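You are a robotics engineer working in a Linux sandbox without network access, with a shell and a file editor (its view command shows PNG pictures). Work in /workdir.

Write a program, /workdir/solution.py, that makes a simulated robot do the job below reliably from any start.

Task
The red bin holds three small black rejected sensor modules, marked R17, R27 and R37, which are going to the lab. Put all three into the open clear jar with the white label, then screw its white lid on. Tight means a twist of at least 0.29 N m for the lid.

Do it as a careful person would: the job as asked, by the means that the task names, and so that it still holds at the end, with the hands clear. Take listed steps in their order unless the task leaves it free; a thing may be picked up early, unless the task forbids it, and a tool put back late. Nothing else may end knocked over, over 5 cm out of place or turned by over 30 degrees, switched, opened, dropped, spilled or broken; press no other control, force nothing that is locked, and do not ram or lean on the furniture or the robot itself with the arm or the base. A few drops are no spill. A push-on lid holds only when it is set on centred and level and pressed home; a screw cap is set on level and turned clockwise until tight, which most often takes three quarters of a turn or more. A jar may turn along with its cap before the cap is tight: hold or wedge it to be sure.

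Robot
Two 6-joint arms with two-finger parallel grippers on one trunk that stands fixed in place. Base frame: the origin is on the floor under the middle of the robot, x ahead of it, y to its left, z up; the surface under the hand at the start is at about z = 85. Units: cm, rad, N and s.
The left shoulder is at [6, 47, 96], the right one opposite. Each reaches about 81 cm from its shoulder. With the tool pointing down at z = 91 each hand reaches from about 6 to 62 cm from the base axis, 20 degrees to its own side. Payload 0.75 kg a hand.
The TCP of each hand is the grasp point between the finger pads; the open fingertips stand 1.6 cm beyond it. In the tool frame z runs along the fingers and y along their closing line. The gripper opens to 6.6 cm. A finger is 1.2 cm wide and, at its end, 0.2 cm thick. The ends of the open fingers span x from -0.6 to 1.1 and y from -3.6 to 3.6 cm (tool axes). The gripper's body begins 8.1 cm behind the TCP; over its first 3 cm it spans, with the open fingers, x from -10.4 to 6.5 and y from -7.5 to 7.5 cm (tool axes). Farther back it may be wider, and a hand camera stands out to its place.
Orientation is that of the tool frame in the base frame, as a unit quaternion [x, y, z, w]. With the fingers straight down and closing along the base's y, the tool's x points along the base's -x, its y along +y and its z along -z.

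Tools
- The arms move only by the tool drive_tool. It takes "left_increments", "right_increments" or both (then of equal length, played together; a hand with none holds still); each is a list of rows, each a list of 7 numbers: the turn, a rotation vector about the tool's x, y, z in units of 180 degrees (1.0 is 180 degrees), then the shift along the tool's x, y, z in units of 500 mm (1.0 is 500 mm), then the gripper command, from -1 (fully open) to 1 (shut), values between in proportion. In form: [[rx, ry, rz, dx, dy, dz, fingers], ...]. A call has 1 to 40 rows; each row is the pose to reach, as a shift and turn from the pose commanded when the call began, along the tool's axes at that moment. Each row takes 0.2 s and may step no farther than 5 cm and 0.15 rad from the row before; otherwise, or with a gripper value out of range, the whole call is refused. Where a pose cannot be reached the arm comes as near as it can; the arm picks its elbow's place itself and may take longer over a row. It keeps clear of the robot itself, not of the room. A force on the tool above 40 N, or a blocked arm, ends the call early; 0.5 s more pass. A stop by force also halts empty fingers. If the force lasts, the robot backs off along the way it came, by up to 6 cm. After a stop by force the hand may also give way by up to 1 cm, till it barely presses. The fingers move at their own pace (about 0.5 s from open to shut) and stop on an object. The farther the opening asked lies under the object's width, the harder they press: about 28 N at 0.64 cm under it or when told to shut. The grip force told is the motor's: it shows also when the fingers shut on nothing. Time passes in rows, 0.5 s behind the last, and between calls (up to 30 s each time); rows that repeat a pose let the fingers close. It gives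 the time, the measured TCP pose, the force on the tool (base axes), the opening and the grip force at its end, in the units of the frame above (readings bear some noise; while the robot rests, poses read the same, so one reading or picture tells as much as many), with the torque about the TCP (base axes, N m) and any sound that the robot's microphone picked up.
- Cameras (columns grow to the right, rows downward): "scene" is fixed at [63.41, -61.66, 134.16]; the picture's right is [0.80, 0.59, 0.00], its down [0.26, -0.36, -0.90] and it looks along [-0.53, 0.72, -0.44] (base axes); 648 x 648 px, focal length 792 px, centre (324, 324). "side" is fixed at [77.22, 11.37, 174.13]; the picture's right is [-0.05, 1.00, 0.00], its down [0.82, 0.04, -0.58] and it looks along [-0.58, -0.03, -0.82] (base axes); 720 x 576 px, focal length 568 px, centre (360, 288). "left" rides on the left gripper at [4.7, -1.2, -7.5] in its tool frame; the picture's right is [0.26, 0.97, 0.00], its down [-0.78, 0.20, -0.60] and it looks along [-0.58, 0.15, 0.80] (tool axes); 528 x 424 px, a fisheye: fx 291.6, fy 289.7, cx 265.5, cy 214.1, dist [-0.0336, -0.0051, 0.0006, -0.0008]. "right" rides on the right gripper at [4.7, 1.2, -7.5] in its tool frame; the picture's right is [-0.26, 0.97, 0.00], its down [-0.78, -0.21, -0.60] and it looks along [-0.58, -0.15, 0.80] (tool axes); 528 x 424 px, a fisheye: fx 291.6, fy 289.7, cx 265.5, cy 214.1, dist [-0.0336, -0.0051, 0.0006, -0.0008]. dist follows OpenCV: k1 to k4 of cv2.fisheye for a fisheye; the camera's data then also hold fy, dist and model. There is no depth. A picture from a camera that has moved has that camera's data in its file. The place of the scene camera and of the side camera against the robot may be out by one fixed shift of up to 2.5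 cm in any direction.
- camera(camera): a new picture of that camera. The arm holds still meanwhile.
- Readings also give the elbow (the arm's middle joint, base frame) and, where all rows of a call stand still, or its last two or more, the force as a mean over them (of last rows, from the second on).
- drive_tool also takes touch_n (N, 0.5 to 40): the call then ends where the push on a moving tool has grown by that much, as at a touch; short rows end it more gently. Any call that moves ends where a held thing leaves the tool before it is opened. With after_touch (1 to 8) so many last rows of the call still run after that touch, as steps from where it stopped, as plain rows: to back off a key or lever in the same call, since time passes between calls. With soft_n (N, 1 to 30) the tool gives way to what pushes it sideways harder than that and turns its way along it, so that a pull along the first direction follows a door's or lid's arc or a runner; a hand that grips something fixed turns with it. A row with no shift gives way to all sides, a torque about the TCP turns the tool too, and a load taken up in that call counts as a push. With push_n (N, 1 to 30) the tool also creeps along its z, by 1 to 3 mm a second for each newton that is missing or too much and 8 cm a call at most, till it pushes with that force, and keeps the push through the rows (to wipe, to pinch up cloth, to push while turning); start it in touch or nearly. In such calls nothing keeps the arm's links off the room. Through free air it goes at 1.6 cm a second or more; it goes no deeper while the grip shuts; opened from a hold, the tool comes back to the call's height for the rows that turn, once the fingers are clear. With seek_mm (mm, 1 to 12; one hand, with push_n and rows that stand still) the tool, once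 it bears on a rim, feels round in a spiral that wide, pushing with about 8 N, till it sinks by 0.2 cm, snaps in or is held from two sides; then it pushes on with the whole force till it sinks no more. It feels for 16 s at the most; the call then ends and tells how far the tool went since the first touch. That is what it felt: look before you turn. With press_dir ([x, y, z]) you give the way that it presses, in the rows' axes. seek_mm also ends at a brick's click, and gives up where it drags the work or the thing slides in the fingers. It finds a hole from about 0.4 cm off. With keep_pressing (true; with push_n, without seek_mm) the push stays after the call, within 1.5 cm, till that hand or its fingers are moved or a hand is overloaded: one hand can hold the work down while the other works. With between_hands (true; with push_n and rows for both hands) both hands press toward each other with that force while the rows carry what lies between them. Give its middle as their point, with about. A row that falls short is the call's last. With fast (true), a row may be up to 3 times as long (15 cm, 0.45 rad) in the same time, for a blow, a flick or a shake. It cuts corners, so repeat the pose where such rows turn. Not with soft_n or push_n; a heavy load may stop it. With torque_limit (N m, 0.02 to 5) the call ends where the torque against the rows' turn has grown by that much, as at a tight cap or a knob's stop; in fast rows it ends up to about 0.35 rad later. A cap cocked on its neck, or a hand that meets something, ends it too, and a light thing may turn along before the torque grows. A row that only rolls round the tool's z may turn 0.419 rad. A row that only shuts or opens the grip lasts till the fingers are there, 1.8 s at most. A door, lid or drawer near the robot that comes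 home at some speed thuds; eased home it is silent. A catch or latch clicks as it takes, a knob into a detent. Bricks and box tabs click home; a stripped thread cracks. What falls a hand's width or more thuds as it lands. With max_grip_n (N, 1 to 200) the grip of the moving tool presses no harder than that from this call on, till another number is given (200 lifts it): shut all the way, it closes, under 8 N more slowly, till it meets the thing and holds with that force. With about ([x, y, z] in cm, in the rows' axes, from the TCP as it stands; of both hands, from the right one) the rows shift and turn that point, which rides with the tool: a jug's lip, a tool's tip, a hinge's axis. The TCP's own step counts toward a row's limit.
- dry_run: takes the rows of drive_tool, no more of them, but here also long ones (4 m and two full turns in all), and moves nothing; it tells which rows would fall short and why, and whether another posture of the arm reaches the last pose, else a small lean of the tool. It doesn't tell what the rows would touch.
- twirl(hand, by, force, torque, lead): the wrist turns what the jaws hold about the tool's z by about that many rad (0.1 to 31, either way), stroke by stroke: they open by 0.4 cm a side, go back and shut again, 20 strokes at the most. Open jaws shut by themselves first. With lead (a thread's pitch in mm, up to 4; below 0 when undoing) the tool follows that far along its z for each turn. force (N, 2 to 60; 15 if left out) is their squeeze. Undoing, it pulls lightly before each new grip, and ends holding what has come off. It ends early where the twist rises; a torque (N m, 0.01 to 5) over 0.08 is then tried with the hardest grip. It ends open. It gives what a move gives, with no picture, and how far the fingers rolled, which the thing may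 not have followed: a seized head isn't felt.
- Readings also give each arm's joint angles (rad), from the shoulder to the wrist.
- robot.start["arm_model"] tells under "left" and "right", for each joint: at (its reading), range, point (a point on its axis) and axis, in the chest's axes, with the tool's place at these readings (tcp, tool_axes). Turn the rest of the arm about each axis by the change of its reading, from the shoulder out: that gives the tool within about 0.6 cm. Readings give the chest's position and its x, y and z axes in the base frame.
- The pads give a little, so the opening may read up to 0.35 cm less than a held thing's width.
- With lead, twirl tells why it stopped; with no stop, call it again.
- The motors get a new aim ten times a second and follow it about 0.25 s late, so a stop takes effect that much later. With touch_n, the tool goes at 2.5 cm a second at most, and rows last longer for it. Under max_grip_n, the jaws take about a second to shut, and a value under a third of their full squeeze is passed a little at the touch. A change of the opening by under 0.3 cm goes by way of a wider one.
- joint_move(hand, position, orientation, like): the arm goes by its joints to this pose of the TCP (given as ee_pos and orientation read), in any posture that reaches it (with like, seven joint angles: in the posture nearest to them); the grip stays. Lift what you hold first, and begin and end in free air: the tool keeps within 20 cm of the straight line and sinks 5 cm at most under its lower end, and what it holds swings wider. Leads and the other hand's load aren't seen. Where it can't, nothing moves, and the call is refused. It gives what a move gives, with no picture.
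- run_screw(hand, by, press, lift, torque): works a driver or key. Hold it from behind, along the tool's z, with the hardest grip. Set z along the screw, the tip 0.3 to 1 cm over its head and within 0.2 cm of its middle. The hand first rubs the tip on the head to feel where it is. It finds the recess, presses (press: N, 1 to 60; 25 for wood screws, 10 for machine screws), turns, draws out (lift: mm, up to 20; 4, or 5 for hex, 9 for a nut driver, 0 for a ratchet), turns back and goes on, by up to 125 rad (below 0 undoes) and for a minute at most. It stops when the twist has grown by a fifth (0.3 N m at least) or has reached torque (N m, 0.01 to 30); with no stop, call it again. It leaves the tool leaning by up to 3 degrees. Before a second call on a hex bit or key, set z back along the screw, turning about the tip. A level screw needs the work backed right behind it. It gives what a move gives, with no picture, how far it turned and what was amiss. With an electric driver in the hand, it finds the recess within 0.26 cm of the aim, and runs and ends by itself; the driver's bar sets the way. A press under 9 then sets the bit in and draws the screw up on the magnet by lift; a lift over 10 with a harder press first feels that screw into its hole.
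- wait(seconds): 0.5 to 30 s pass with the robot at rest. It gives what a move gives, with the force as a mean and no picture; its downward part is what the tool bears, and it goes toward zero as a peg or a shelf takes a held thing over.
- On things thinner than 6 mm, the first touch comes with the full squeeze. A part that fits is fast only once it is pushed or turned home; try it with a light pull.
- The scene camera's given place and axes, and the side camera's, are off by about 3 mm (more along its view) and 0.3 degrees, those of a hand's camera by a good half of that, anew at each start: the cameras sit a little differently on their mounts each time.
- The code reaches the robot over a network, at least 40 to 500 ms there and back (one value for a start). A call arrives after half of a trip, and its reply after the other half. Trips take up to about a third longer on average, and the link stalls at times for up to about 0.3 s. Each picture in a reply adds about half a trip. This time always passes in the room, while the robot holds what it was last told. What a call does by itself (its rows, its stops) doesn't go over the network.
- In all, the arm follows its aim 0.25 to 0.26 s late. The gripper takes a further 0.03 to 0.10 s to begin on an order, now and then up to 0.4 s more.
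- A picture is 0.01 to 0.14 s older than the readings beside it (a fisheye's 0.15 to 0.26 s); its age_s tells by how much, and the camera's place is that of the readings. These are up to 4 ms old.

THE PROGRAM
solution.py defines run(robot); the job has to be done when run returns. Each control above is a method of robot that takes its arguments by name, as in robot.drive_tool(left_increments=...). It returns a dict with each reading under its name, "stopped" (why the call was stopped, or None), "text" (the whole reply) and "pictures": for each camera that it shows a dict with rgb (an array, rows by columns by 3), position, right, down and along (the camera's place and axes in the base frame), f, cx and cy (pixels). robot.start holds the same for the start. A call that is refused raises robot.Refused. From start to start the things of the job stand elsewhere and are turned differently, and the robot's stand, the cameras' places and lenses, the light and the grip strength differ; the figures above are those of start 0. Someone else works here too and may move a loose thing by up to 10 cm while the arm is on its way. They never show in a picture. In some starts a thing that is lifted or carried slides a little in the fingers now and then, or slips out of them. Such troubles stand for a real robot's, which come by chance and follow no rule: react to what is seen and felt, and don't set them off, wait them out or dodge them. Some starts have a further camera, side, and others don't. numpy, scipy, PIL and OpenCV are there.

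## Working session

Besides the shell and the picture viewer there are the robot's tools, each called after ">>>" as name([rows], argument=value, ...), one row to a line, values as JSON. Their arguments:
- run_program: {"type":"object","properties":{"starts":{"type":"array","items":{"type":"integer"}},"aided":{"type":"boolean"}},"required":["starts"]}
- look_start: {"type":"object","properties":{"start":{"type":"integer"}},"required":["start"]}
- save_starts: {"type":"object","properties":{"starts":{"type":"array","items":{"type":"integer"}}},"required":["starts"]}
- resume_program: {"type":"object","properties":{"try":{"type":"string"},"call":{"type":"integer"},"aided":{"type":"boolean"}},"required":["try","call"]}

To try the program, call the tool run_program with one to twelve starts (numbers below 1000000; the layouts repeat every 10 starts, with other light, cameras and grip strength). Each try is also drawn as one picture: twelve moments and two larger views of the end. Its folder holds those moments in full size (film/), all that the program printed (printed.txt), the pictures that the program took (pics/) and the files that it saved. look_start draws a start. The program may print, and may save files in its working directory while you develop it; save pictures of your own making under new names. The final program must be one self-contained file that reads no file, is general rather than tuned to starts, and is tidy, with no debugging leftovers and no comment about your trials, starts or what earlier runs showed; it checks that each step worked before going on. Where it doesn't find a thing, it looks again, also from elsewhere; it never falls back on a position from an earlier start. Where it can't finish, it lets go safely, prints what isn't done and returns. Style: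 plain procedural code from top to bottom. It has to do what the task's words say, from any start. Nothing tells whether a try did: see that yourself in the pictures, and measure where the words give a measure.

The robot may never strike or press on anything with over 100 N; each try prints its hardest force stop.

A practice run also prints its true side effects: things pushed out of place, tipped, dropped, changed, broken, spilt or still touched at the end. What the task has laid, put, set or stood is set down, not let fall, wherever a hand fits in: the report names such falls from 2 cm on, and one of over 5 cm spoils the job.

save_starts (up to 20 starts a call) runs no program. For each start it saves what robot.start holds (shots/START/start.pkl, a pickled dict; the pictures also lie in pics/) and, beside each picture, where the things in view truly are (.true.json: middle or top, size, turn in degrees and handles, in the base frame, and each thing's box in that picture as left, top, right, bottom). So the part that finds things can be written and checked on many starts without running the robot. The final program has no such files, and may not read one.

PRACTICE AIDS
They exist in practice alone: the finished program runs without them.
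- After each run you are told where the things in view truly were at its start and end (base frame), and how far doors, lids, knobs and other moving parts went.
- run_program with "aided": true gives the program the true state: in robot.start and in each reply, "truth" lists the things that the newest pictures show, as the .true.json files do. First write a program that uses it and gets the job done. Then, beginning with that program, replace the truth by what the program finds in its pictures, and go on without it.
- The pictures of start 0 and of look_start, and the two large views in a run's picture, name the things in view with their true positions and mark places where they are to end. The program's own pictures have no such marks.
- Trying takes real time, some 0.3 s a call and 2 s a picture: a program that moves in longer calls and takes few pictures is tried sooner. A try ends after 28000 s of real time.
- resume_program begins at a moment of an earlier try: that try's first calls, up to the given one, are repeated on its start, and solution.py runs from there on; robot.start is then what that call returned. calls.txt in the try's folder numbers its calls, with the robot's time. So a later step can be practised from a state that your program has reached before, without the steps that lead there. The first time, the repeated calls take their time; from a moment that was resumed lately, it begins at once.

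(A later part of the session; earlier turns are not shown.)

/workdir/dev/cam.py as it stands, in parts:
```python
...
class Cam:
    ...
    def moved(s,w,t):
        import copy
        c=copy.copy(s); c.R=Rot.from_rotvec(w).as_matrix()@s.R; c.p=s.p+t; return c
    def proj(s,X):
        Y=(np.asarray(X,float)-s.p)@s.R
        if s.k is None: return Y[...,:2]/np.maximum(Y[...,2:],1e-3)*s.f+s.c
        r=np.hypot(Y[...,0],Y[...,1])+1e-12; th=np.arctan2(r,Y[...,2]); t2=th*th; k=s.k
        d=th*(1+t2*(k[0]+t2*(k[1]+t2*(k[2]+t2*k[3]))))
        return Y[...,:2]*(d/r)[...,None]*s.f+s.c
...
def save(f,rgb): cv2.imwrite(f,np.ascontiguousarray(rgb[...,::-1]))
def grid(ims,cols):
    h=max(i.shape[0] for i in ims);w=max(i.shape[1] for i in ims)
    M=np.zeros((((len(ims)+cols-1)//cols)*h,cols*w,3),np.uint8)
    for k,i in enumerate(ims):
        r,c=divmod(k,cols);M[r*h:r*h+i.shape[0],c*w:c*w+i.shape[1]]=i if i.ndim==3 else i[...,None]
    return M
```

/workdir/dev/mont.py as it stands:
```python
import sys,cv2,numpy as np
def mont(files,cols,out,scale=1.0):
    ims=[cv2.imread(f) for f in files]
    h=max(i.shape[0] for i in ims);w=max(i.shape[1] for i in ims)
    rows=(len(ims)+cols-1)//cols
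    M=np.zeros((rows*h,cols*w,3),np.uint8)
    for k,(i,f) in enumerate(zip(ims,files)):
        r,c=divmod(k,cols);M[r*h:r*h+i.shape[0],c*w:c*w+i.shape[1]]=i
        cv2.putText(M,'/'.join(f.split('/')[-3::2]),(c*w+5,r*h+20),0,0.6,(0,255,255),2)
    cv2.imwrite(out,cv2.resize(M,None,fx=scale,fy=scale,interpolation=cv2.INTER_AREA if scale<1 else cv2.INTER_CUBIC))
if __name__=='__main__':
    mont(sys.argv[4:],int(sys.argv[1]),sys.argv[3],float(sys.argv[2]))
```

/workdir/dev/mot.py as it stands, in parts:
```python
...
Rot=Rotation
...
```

```bash
cd /workdir; D=$(ls -d runs/*_start9 | tail -1); cat $D/printed.txt | head -24; tail -22 $D/calls.txt | head -6; python dev/mont.py 4 0.85 dev/m1.png $(ls $D/pics/*_{left,right}.png | grep -v 000_) $(ls $D/pics/*_scene.png | tail -1) $(ls $D/pics/*_side.png | tail -1)
```

```text
swing left t=10 [ 22  25 108] err [ 0.04  0.01 -0.03] ang [ 0.06  0.05 -0.04] 
swing right t=18 [ 40. -19.  95.] err [-0.02  0.23 -0.11] ang [-0.07 -0.   -0.07] 
move right t=22 [ 40. -19.  89.] err [ 0.1  -0.07  0.05] [-0.06 -0.09  0.05] ang [-0.18  0.13  0.34] w 6.6 
move right t=25 [ 40.  -19.   86.1] err [0.09 0.03 0.41] ang [ 0.19 -0.31 -0.4 ] w 6.6 
move right t=30 [ 40.   -19.    86.76] err [-0.02 -0.05 -0.17] [ 0.01  0.08 -0.17] [-0.04 -0.05 -0.  ] ang [-0.17  0.21  0.14] w 6.6 
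fingers right 4.91 33.2  []
   TRUTH noz[34.4, -3.6, 89.4]/-60/0 lid[40.1, -19.6, 85.8]/-90/0
move right t=35 [ 40. -19.  99.] err [-0.14 -0.03 -0.02] ang [ 0.15  0.18 -0.4 ] w 4.91 
   TRUTH noz[34.4, -3.6, 89.4]/-60/0 lid[39.9, -19.6, 98.1]/-90/1
swing left t=49 [29.85  4.5  96.47] err [-0.17 -0.11 -0.15] ang [0.09 0.41 0.01] 
move left t=51 [30.83  2.76 90.47] err [0.08 0.1  0.09] ang [ 0.07 -0.13  0.02] w 6.58 
move left t=55 [32.54 -0.29 90.47] err [ 0.08 -0.16 -0.16] [-0.01  0.   -0.07] ang [0.09 0.06 0.01] w 6.58 
move left t=65 [34.26 -3.35 90.47] err [0.02 0.11 0.29] [-0.14 -0.12 -0.11] [ 0.19  0.06 -0.06] [-0.09 -0.05 -0.12] [0.02 0.   0.21] ang [-0.4  -0.13  0.07] w 6.58 
   TRUTH noz[35.7, -4.2, 89.4]/-44/0 lid[39.9, -19.6, 98.3]/-90/1
fingers left 5.32 33.3  []
   TRUTH noz[36.0, -4.0, 89.4]/-42/0 lid[39.9, -19.6, 98.3]/-90/1
[ 1.03  0.53  1.92  0.03 -0.64  0.04]
swing right t=72 [ 40. -19.  99.] err [-0.1   0.13  0.12] ang [-0.11  0.1   7.39] stopped in row 16 (right hand): the held thing left the tool; the commanded pose is now the measured one
move right t=74 [34.4 -3.6 97.5] err [-0.02  0.01 -0.31] ang [-0.1   0.45  0.18] w 0.0 
move right t=83 [34.4 -3.6 96.5] err [ 0.06 -0.03 -0.3 ] [-0.14  0.05 -0.42] [ 0.    0.11 -0.1 ] [ 0.   -0.17  0.21] [0.03 0.01 0.51] ang [ 0.5  -0.09 -0.23] w 0.0 
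   TRUTH noz[36.0, -4.0, 89.5]/-43/0
-150 every row is in reach
-135 every row is in reach
-120 every row is in reach
43 83.0 s drive_tool
44 83.2 s camera
45 83.5 s camera
46 83.8 s camera
47 84.0 s camera
48 84.3 s dry_run
```

View /workdir/dev/m1.png

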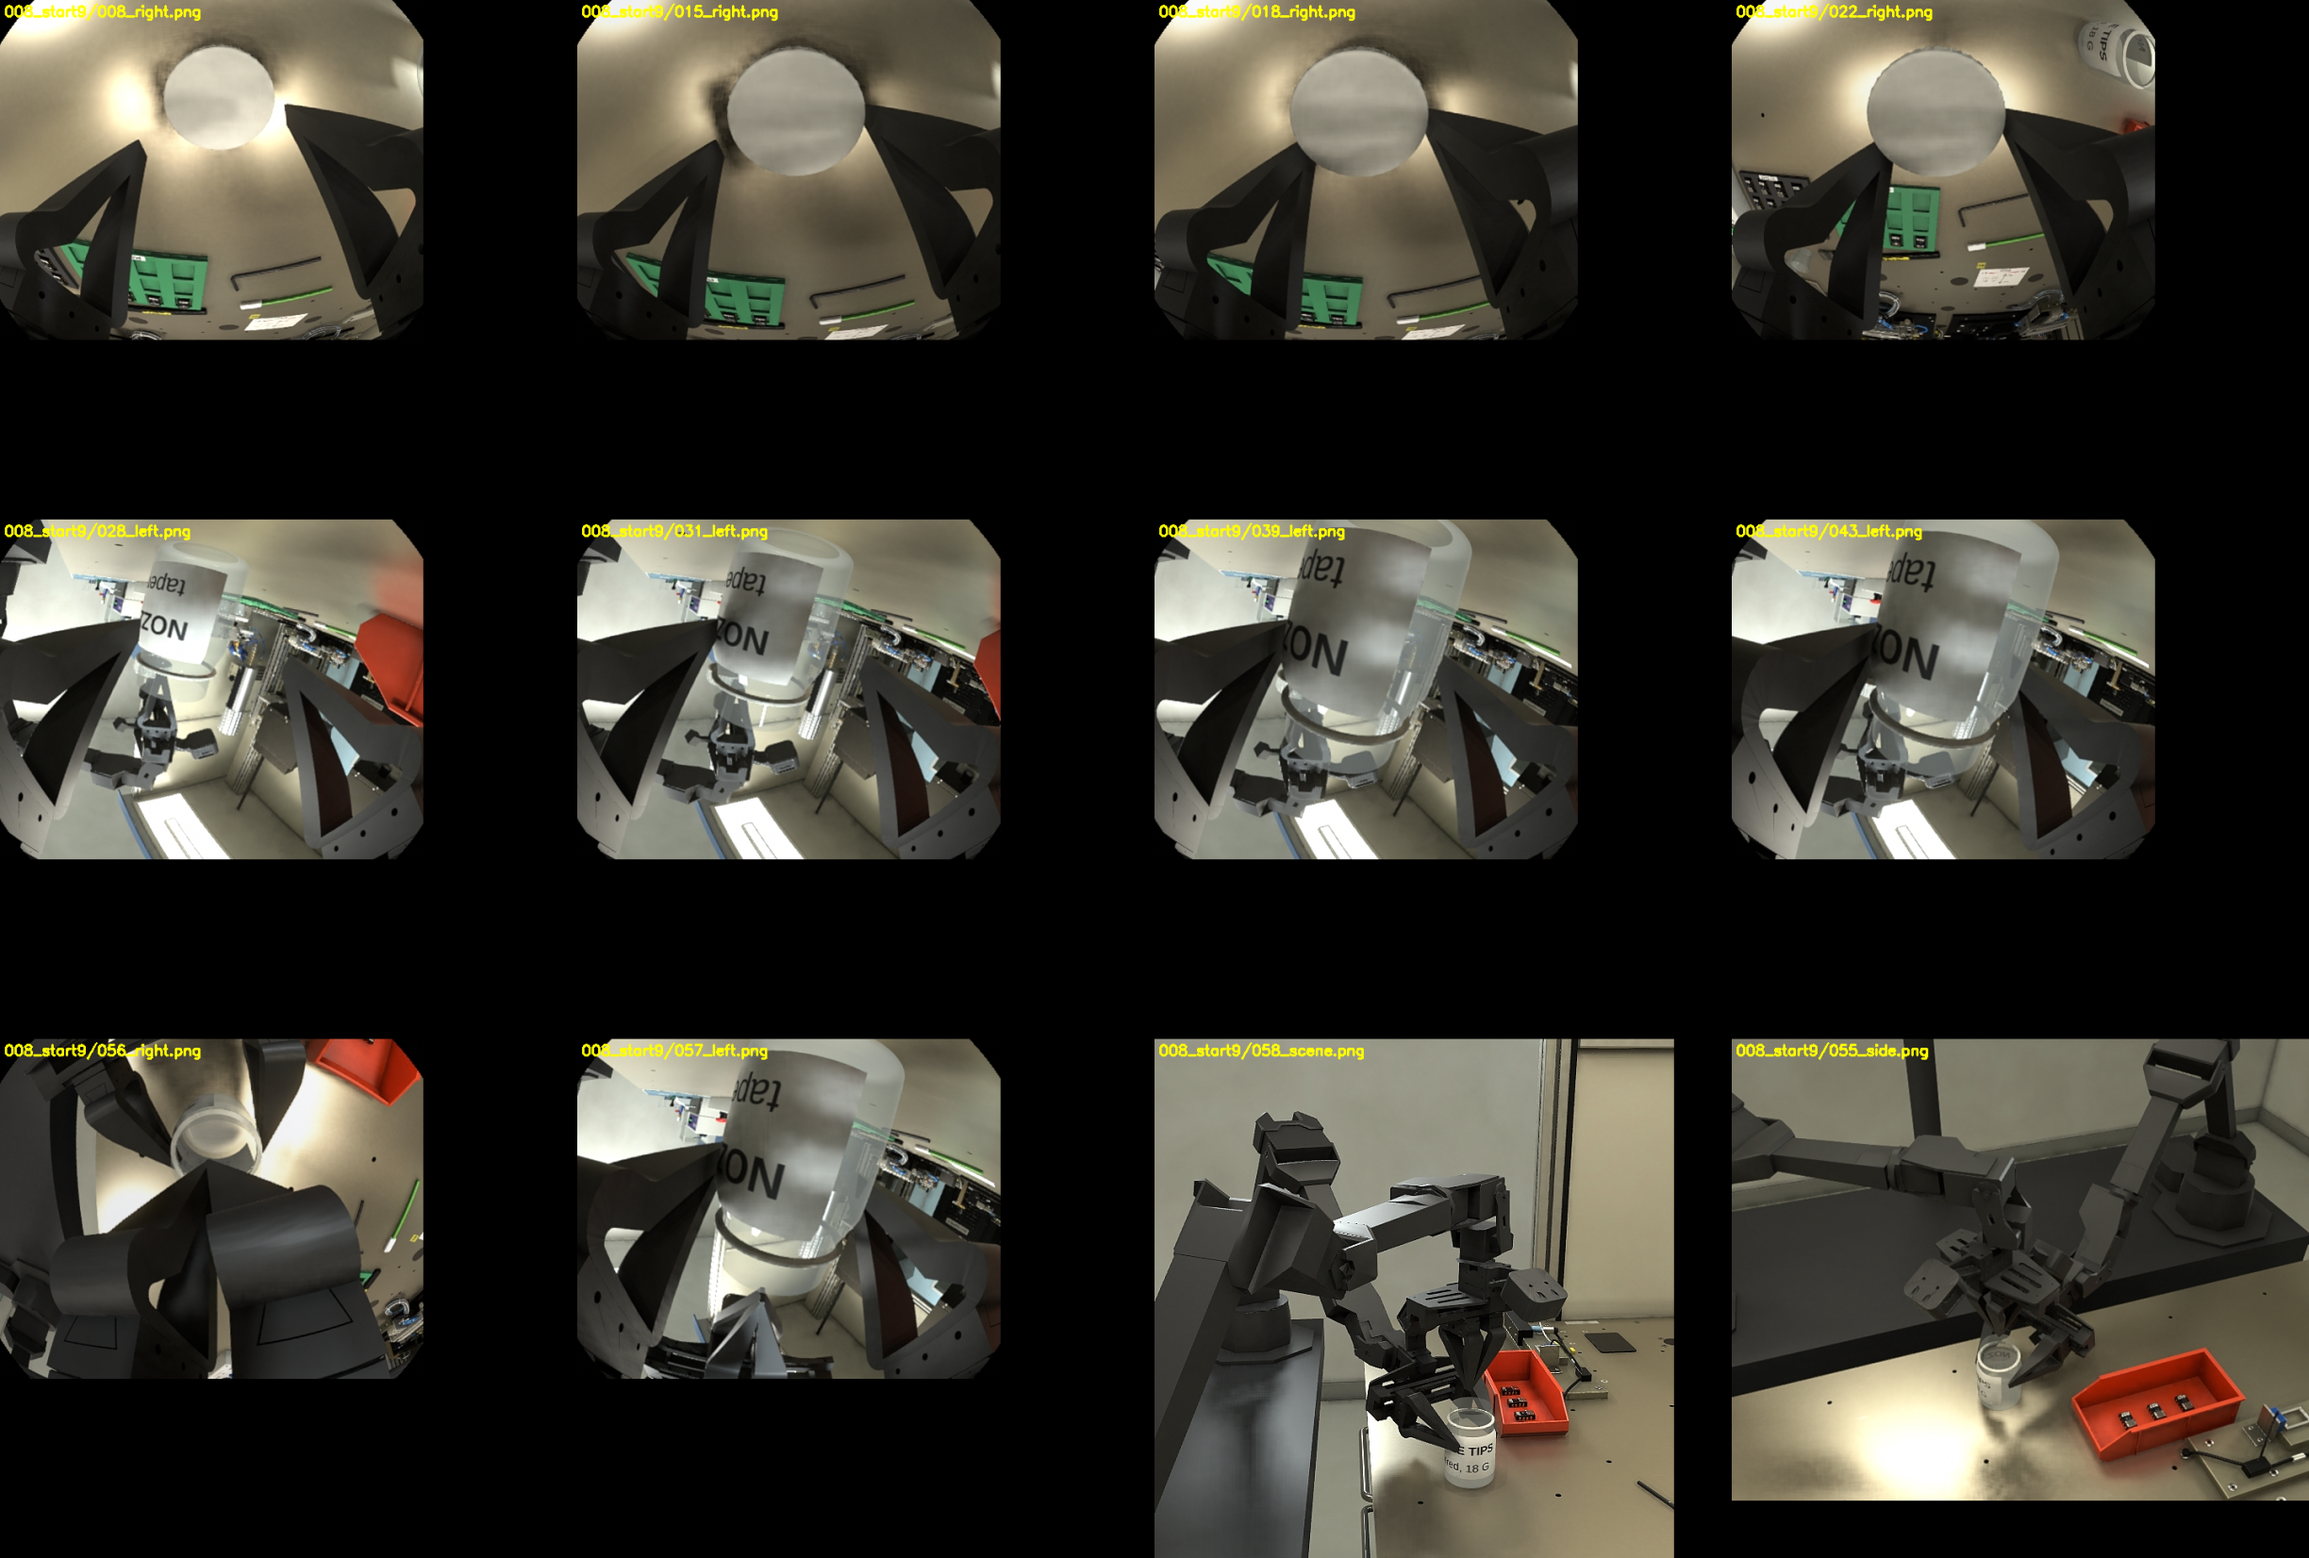

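```bash
cd /workdir/dev; cat > a6.py <<'E'
from cam import *
from scipy.optimize import least_squares
def circ(c,r,z,n=90):
    a=np.linspace(0,2*np.pi,n); return np.c_[c[0]+r*np.cos(a),c[1]+r*np.sin(a),np.full(n,z)]
def corners(t):
    s=np.array(t['size'])/2; R=Rot.from_euler('z',t['yaw'],degrees=True).as_matrix()
    return np.array([[i,j,k] for i in(-1,1) for j in(-1,1) for k in(-1,1)])*s@R.T+t['centre']
def fixcam(s,cn):
    d=pickle.load(open(f'../shots/{s}/start.pkl','rb')); c=Cam(d['pictures'][cn]); H,W=c.rgb.shape[:2]
    T=[t for t in json.load(open(f'../shots/{s}/pics/000_{cn}.true.json'))['things']]
    def res(x):
        k=c.moved(x[:3],x[3:]); out=[]
        for t in T:
            b=t.get('box')
            if not b: continue
            if 'module' in t['name'] and 'tray' not in t['name']: P=corners(t)
            elif t['name']=='lid': P=np.vstack([circ(t['centre'],2.6,85),circ(t['centre'],2.6,86.5)])
            elif 'jar' in t['name']: P=np.vstack([circ(t['centre'],2.55,85),circ(t['centre'],2.8,85.6),circ(t['centre'],2.8,91),circ(t['centre'],2.35,93.8)])
            else: continue
            uv=k.proj(P); e=np.r_[uv.min(0),uv.max(0)]-(np.array(b)-.5)
            out+=list(e[[b[0]>0,b[1]>0,b[2]<W,b[3]<H]])
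        return np.r_[out,x[:3]/.005,x[3:]/2]
    x=least_squares(res,np.zeros(6),loss='soft_l1').x
    return c.moved(x[:3],x[3:]),T
def zoom(c,P,curves,half,Z):
    u,v=np.round(c.proj(P)).astype(int); im=cv2.copyMakeBorder(c.rgb,200,200,200,200,0)[v+200-half:v+200+half,u+200-half:u+200+half]
    im=cv2.resize(im,(Z,Z),interpolation=cv2.INTER_CUBIC); k=Z/2/half
    for C in curves:
        for p in (c.proj(C)-[u-half,v-half]+.5)*k-.5: cv2.circle(im,(int(p[0]),int(p[1])),1,(0,255,0),-1)
    return im
if __name__=='__main__':
  ims=[]
  for s,cn in ((6,'scene'),(5,'scene'),(7,'side')):
    c,T=fixcam(s,cn); J=[t for t in T if 'jar' in t['name']][0]['centre']
    ims.append(zoom(c,J,[circ(J,2.35,93.8,40),circ(J,2.4,92.3,40),circ(J,2.8,91,40),circ(J,2.8,85.6,40)],75,600))
  def seg(a,b): return np.linspace(a,b,12)
  for s,cn in ((2,'scene'),(9,'side'),(8,'side')):
    c,T=fixcam(s,cn); B=np.array([t for t in T if 'bin' in t['name']][0]['centre'])*[1,1,0]+[0,0,85]
    cv=[]
    for sg in(-1,1):
        cv+=[seg([sg*4.2,9.25,5],[sg*4.2,-5,5]),seg([sg*3.9,-5,5],[sg*3.9,-9.25,2.5]),seg([sg*3.7,9.05,.3],[sg*3.7,-8,.3])]
    cv+=[seg([-4.2,9.25,5],[4.2,9.25,5]),seg([-3.9,-9.25,2.5],[3.9,-9.25,2.5])]
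    ims.append(zoom(c,B+[0,0,2],[x+B for x in cv],110,600))
  save('m1.png',grid(ims,3))
E
python a6.py
```

```text
(no output)
```

View /workdir/dev/m1.png

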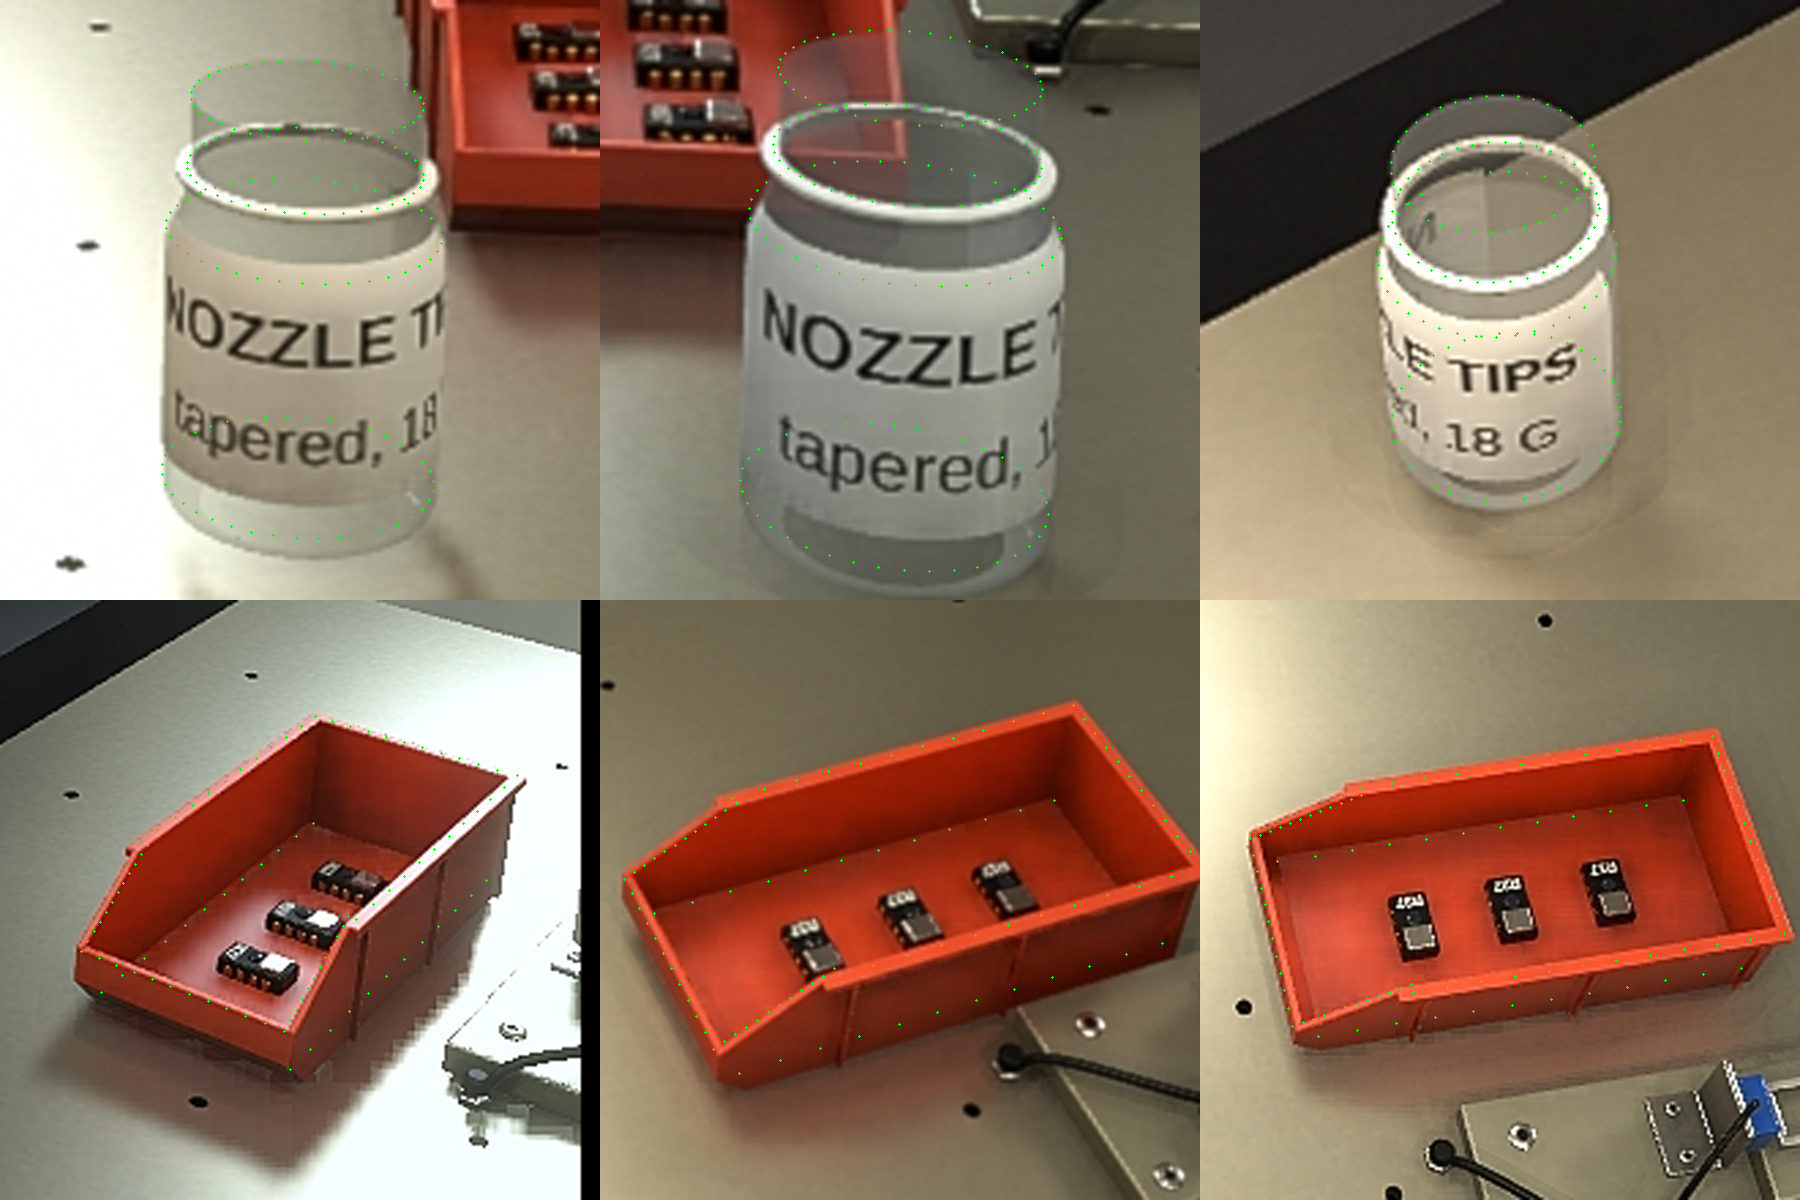

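```bash
cd /workdir/dev; cat > a7.py <<'E'
from cam import *
L=pickle.load(open('../runs/008_start9/log.pkl','rb'))
s9=pickle.load(open('../shots/9/start.pkl','rb'))
def finger(w):
    P=[]
    for sg in(-1,1):
        prof=[(1.6,-.5,.8,0,.25),(-4.2,-2.0,2.3,.3,2.3),(-5.3,-1.5,1.8,.6,3.0),(-8.1,-1.3,1.6,.6,3.0)]
        for (z,x0,x1,y0,y1),(Z,X0,X1,Y0,Y1) in zip(prof,prof[1:]):
            for a,b in (((x0,y0),(X0,Y0)),((x1,y0),(X1,Y0)),((x0,y1),(X0,Y1)),((x1,y1),(X1,Y1))):
                P.append(np.linspace([a[0],sg*(w/2+a[1]),z],[b[0],sg*(w/2+b[1]),Z],14))
    return np.vstack(P)
ims=[]
def over(p,r,h):
    c=Cam(p); R=Rot.from_quat(r[h+'_orientation']).as_matrix(); X=finger(r[h+'_gripper_width'])@R.T+r[h+'_ee_pos']
    im=cv2.resize(np.clip(255*(c.rgb/255.)**.6,0,255).astype(np.uint8),None,fx=1.7,fy=1.7)
    for u in (c.proj(X)+.5)*1.7: cv2.circle(im,(int(u[0]),int(u[1])),1,(0,255,0),-1)
    return im
rr=[l for l in L if l['cam']=='right']
ims=[over(rr[0]['reply']['pictures']['right'],rr[0]['last'],'right'),over(rr[-1]['reply']['pictures']['right'],rr[-1]['last'],'right')]
import a6
L2=pickle.load(open('../runs/002_start0/loc.pkl','rb')); L1=[l for l in pickle.load(open('../runs/002_start0/log.pkl','rb')) if l['cam']=='scene']
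c0,T=a6.fixcam(0,'scene')
row=[]
for k in (0,2,1):
    l=L2[k+1]; c0.rgb=np.clip(255*(L1[k]['reply']['pictures']['scene']['rgb']/255.)**.7,0,255).astype(np.uint8)
    r=l['last']; R=Rot.from_rotvec(np.radians(l['dw'])).as_matrix()@Rot.from_quat(r['right_orientation']).as_matrix(); p=r['right_ee_pos']+l['dp']+[.2,0,.3]
    def box(x0,x1,y0,y1,z0,z1):
        C=[np.linspace([x0,y,z],[x1,y,z],6) for y in(y0,y1) for z in(z0,z1)]+[np.linspace([x,y0,z],[x,y1,z],10) for x in(x0,x1) for z in(z0,z1)]
        return np.vstack(C)
    X=np.vstack([finger(6.6),box(-2.3,2.3,-7.5,7.5,-10.5,-8.1),box(3.8,6.5,.3,2.3,-9.5,-7),box(-11,-6,-2.1,2.1,-13.5,-9.5)])@R.T+p
    row.append(a6.zoom(c0,p+[0,0,7],[X],150,598))
save('m1.png',grid([np.hstack(ims),np.hstack(row)],1))
E
python a7.py
```

```text
(no output)
```

View /workdir/dev/m1.png

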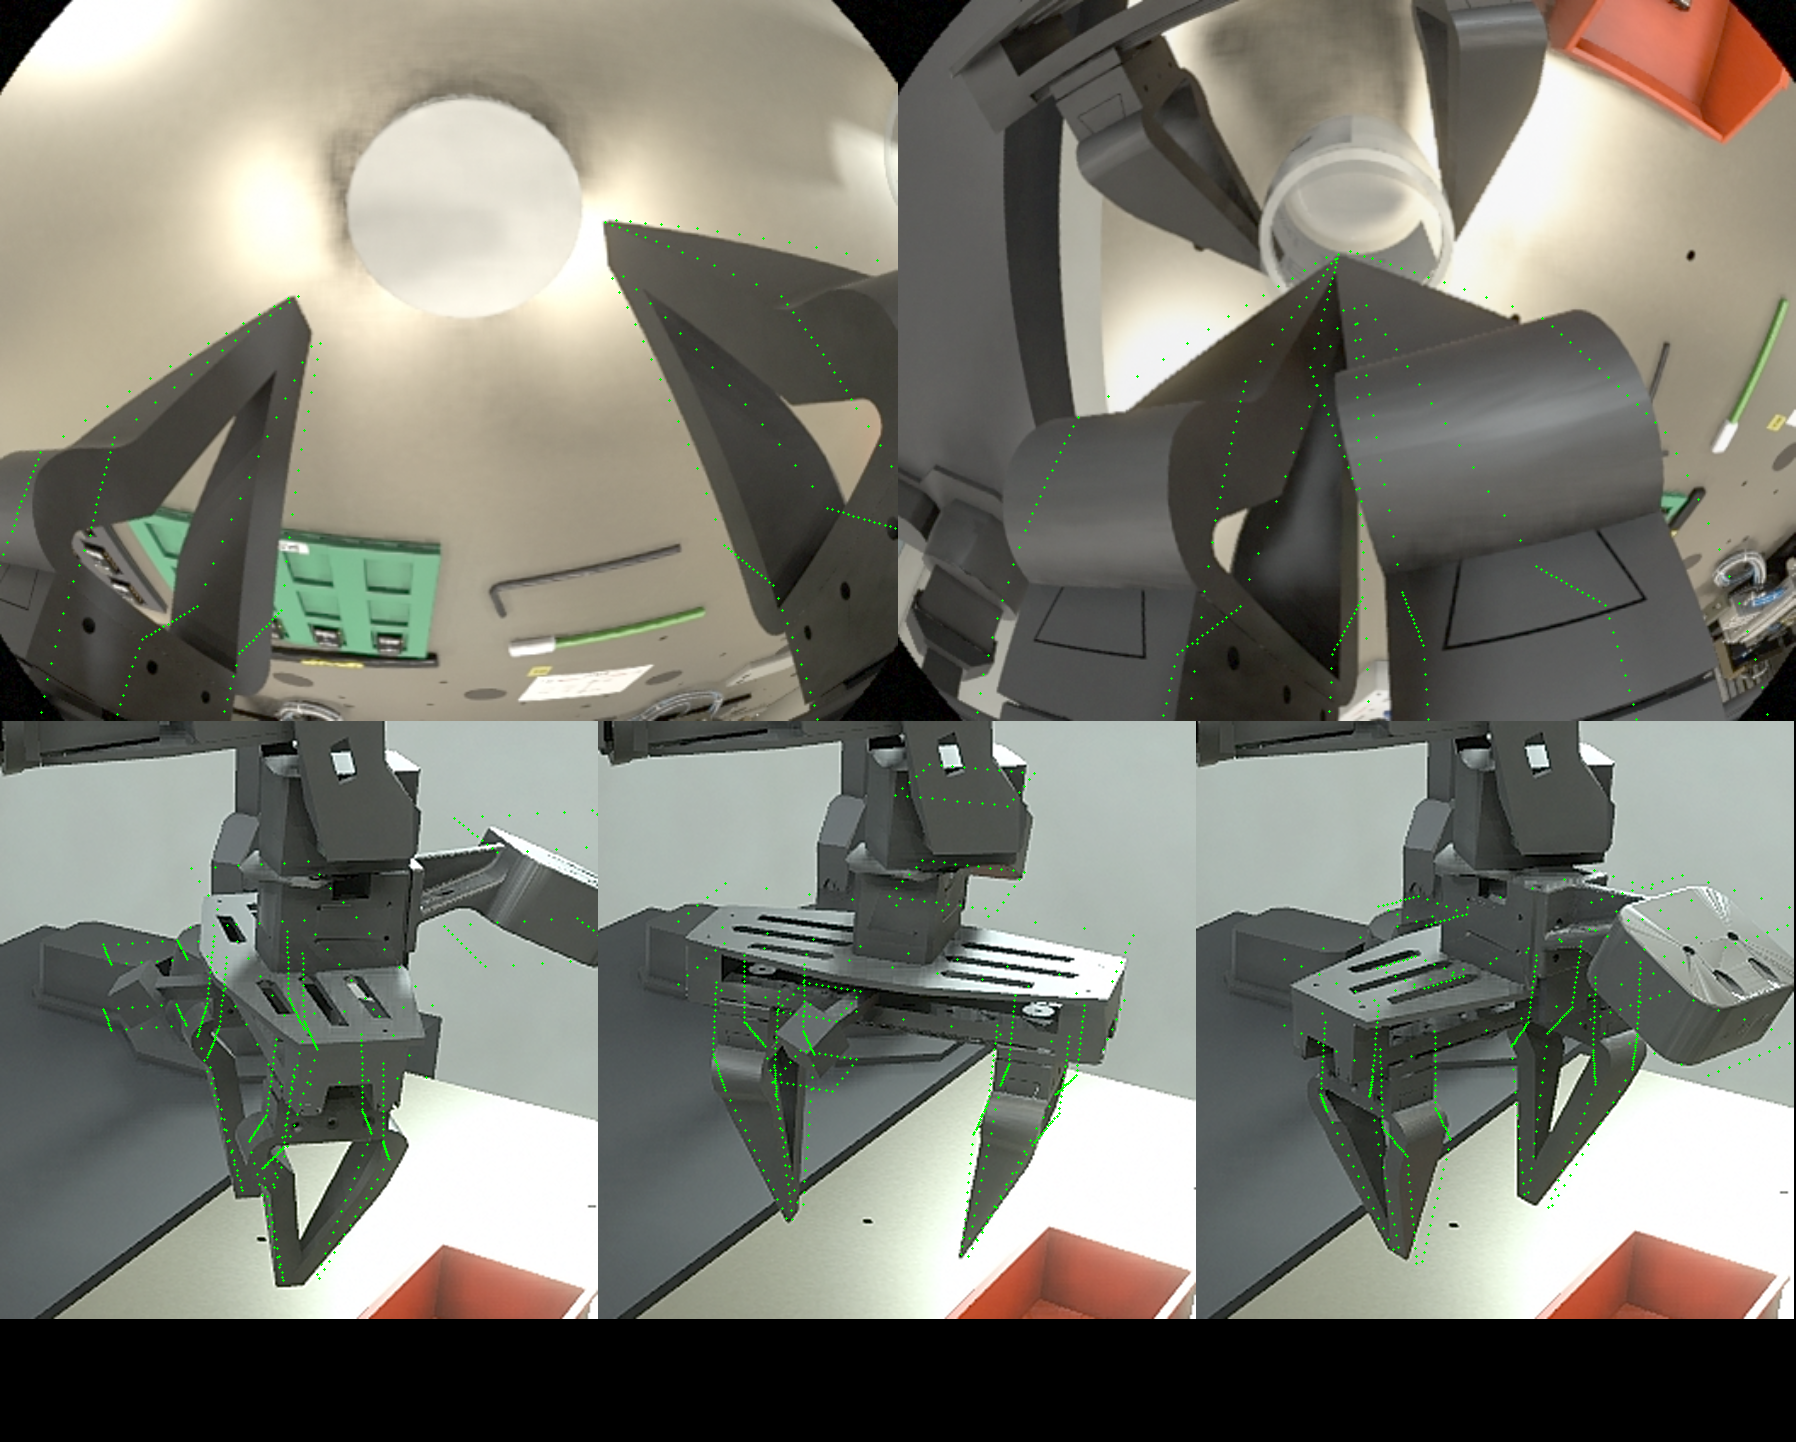

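```bash
cd /workdir; ls; ls dev runs; cat dev/mot.py
```

```text
dev
pics
runs
shots
solution.py
start0
dev:
a1.py
a2.py
a5.py
a6.py
a7.py
ba.py
cam.py
crop.py
exp1.py
exp2.py
exp3.py
exp4.py
exp5.py
exp6.py
exp7.py
fitq.py
kin.py
lib0.py
lib1.py
m1.png
m2.png
m3.png
mont.py
mot.py
summ.py

runs:
002_start0
003_start1
003_start3
003_start5
003_start6
003_start8
003_start9
004_start9
005_start9
006_start6
006_start9
007_start9
008_start9
import numpy as np, cv2, pickle, time
from types import SimpleNamespace
from scipy.spatial.transform import Rotation
Rot=Rotation
JOINTS=[0,1,3,4,5,6]
LAG_MID=np.radians([0,-1.3,-0.36,0,0,0])
LAG_HALF=np.radians([0.12,0.98,0.30,0.13,0.16,0.2])
OPEN=6.6
world=SimpleNamespace(robot=None,reading=None)
arms={}
LOG=[]
def turn(v): return Rotation.from_rotvec(v).as_matrix()
def rotvec(R): return Rotation.from_matrix(R).as_rotvec()
def aim(yaw,tilt=0.0,roll=0.0):
    return turn([0,0,np.radians(yaw)])@turn([0,-np.radians(tilt),0])@np.diag([-1.,1,-1])@turn([0,0,np.radians(roll)])
def setup(robot,model,cal=None):
    world.robot=robot; world.reading=robot.start
    np.set_printoptions(suppress=True,precision=2,linewidth=200)
    for h in('left','right'):
        m=model[h]; ax=np.array(m['axis'])[JOINTS]
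        arms[h]=SimpleNamespace(name=h,axes=ax/np.linalg.norm(ax,axis=1,keepdims=True),points=np.array(m['point'])[JOINTS]+[0,0,96],at=np.array(m['at'])[JOINTS],
            limits=np.array(m['range'])[JOINTS],tcp=np.array(m['tcp'])+[0,0,96],tool=Rotation.from_matrix(np.array(m['tool_axes']).T).as_matrix(),
            offsets=np.radians(cal[h][0]) if cal else np.zeros(6),shift=np.array(cal[h][1],float) if cal else np.zeros(3),slack=LAG_MID.copy(),
            grip=-1.0 if robot.start[h+'_grip_force']<3 else 1.0)
        if robot.start[h+'_grip_force']<3: arms[h].grip=float(np.clip(1-2*robot.start[h+'_gripper_width']/OPEN,-1,1))
    return arms['left'],arms['right']
def forward(a,q):
    R,t,axes,points=np.eye(3),np.zeros(3),[],[]
    for ax,pt,Q in zip(a.axes,a.points,turn(a.axes*(q-a.at)[:,None])):
        axes.append(R@ax); points.append(R@pt+t)
        t=t+R@(pt-Q@pt); R=R@Q
    p=R@a.tcp+t
    return p,R@a.tool,np.vstack([np.cross(axes,p-np.array(points)).T,np.array(axes).T])
def inverse(a,p,R,q):
    q=np.array(q,float); W=np.array([1,1,1,20,20,20.])
    for _ in range(40):
        p0,R0,J=forward(a,q+a.offsets); e=np.r_[p-p0-a.shift,rotvec(R@R0.T)]*W; J=J*W[:,None]
        if np.abs(e).max()<5e-3: break
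        d=np.linalg.solve(J.T@J+0.3*np.eye(6),J.T@e)
        q=np.clip(q+d*min(1,0.3/np.abs(d).max()),a.limits[:,0]+.03,a.limits[:,1]-.03)
    return q,np.abs(e).max()
def joints(a): return np.array(world.reading[a.name+'_joint angles'])[JOINTS]
def pose(a):
    p,R,_=forward(a,joints(a)+a.offsets); return p+a.shift,R
def width(a): return world.reading[a.name+'_gripper_width']
def send(a,cmds,**kw):
    p0,R0,_=forward(a,joints(a)+a.slack); rows=[]
    for c in cmds:
        p,R,_=forward(a,c); rows.append([float(v) for v in (*rotvec(R0.T@R)/np.pi,*R0.T@(p-p0)/50,a.grip)])
    world.reading=world.robot.drive_tool(**{a.name+'_increments':rows},**kw)
    return world.reading['stopped']
def follow(a,path,contact=False,hold=3,**kw):
    q0=prev=joints(a); side=np.zeros(6); cmds=[]
    for q in path:
        go_=np.abs(q-prev)>np.radians(0.05); side=np.where(go_,np.sign(q-prev),side); prev=np.where(go_,q,prev)
        cmds.append(q+LAG_MID+side*LAG_HALF)
    cmds+=[cmds[-1]]*hold
    if not contact: cmds.append(path[-1]+LAG_MID)
    stop=send(a,cmds,**kw); q=joints(a)
    if contact: a.slack=cmds[-1]-q
    else:
        moved=(q-q0)*side>np.radians(0.15)
        a.slack=np.where(moved,LAG_MID,LAG_MID+side*np.minimum((path[-1]-q)*side,0))
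    if stop: a.slack=LAG_MID.copy()
    return stop
def line(a,p,R,step):
    p0,R0=pose(a); w=rotvec(R@R0.T); n=int(np.clip(np.ceil(max(np.linalg.norm(p-p0)/step,np.linalg.norm(w)/0.09)),1,34))
    q=joints(a); path=[]
    for s in np.arange(1,n+1)/n:
        q,e=inverse(a,p0+(p-p0)*s,turn(w*s)@R0,q); path.append(q)
    if e>0.3: print('  IK short',e)
    return path
def move(a,p,R,step=2.5,tol=None,contact=False,v=True,**kw):
    p=np.array(p,float); errs=[]
    for i in range(5 if tol else 1):
        stop=follow(a,line(a,p,R,step),contact=contact,**kw); p1,R1=pose(a); errs.append(p1-p)
        if stop or not tol or np.abs(p1-p).max()<tol: break
    if v: print(f'move {a.name} t={world.reading["clock"]:.0f}',p,'err',*errs,'ang',np.degrees(rotvec(R1@R.T)),'w',width(a),stop or '')
    return stop
def swing(a,p,R,q=None):
    q0=joints(a); q1,e=inverse(a,np.array(p,float),R,q0 if q is None else q)
    if e>0.3: print('  IK short',e)
    n=int(np.ceil(np.sum(np.abs(q1-q0)*[22,22,18,10,12,10]))); n=max(n,2)
    path=[q0+(q1-q0)*s for s in np.arange(1,n+1)/n]
    for i in range(0,n,34): stop=follow(a,path[i:i+34])
    p1,R1=pose(a); print(f'swing {a.name} t={world.reading["clock"]:.0f}',np.array(p),'err',p1-p,'ang',np.degrees(rotvec(R1@R.T)),stop or '')
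def seed(a,p,tilt):
    b=np.arctan2(p[1]-a.points[0][1],p[0]-a.points[0][0])*a.axes[0][2]
    return np.array([b,0.2,1.5,0,1.4-np.radians(tilt),0])
def heading(a,p): return np.degrees(np.arctan2(p[1]-a.points[0][1],p[0]-a.points[0][0]))
def fingers(a,w,n=1,**kw):
    a.grip=float(np.clip(1-2*w/OPEN,-1,1)); send(a,[joints(a)+a.slack]*n,**kw)
    print('fingers',a.name,width(a),world.reading[a.name+'_grip_force'],world.reading['stopped'] or '',extra())
def extra(r=None):
    r=r or world.reading
    return [l for l in r['text'].split('\n') if not l.startswith(('left','right','chest','clock'))]
def pic(c,tag=''):
    r=world.robot.camera(camera=c); LOG.append(dict(tag=tag,cam=c,reply=r,last=world.reading)); return r['pictures'][c]
def dump(): pickle.dump(LOG,open('log.pkl','wb'))
def truth(r,name): return [t for t in r['truth'] if t['name']==name]
def show(names=('rejected sensor module','nozzle tip jar','lid'),cam='side'):
    r=world.robot.camera(camera=cam)
    print('   TRUTH',' '.join(f"{t['name'][:3]}{t['centre']}/{t['yaw']:.0f}/{t['tilt']}" for t in r['truth'] if t['name'] in names)); return r
CAL={9:{'right':([0.6,-0.88,1.73,-0.56,-0.67,-2.4],[-0.67,-0.08,0]),'left':([0.85,-0.41,1.67,-2.91,-1.22,-1.23],[-0.68,0.15,0])},
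6:{'right':([-0.65,-0.54,-0.27,3.12,1.98,-4.53],[0.1,-0.59,0]),'left':([-0.31,1.08,-0.5,-0.14,0.71,1.47],[-0.28,0.05,0])},
3:{'right':([0.65,0.5,0.04,-2.58,1.12,0.42],[-0.09,-0.11,0.2]),'left':([-0.7,0.41,0.17,1.97,-2.08,-2.18],[-0.26,0.03,0.2])}}
def devsetup(robot,s): return setup(robot,pickle.load(open(f'/workdir/shots/{s}/start.pkl','rb'))['arm_model'],CAL[s])
```

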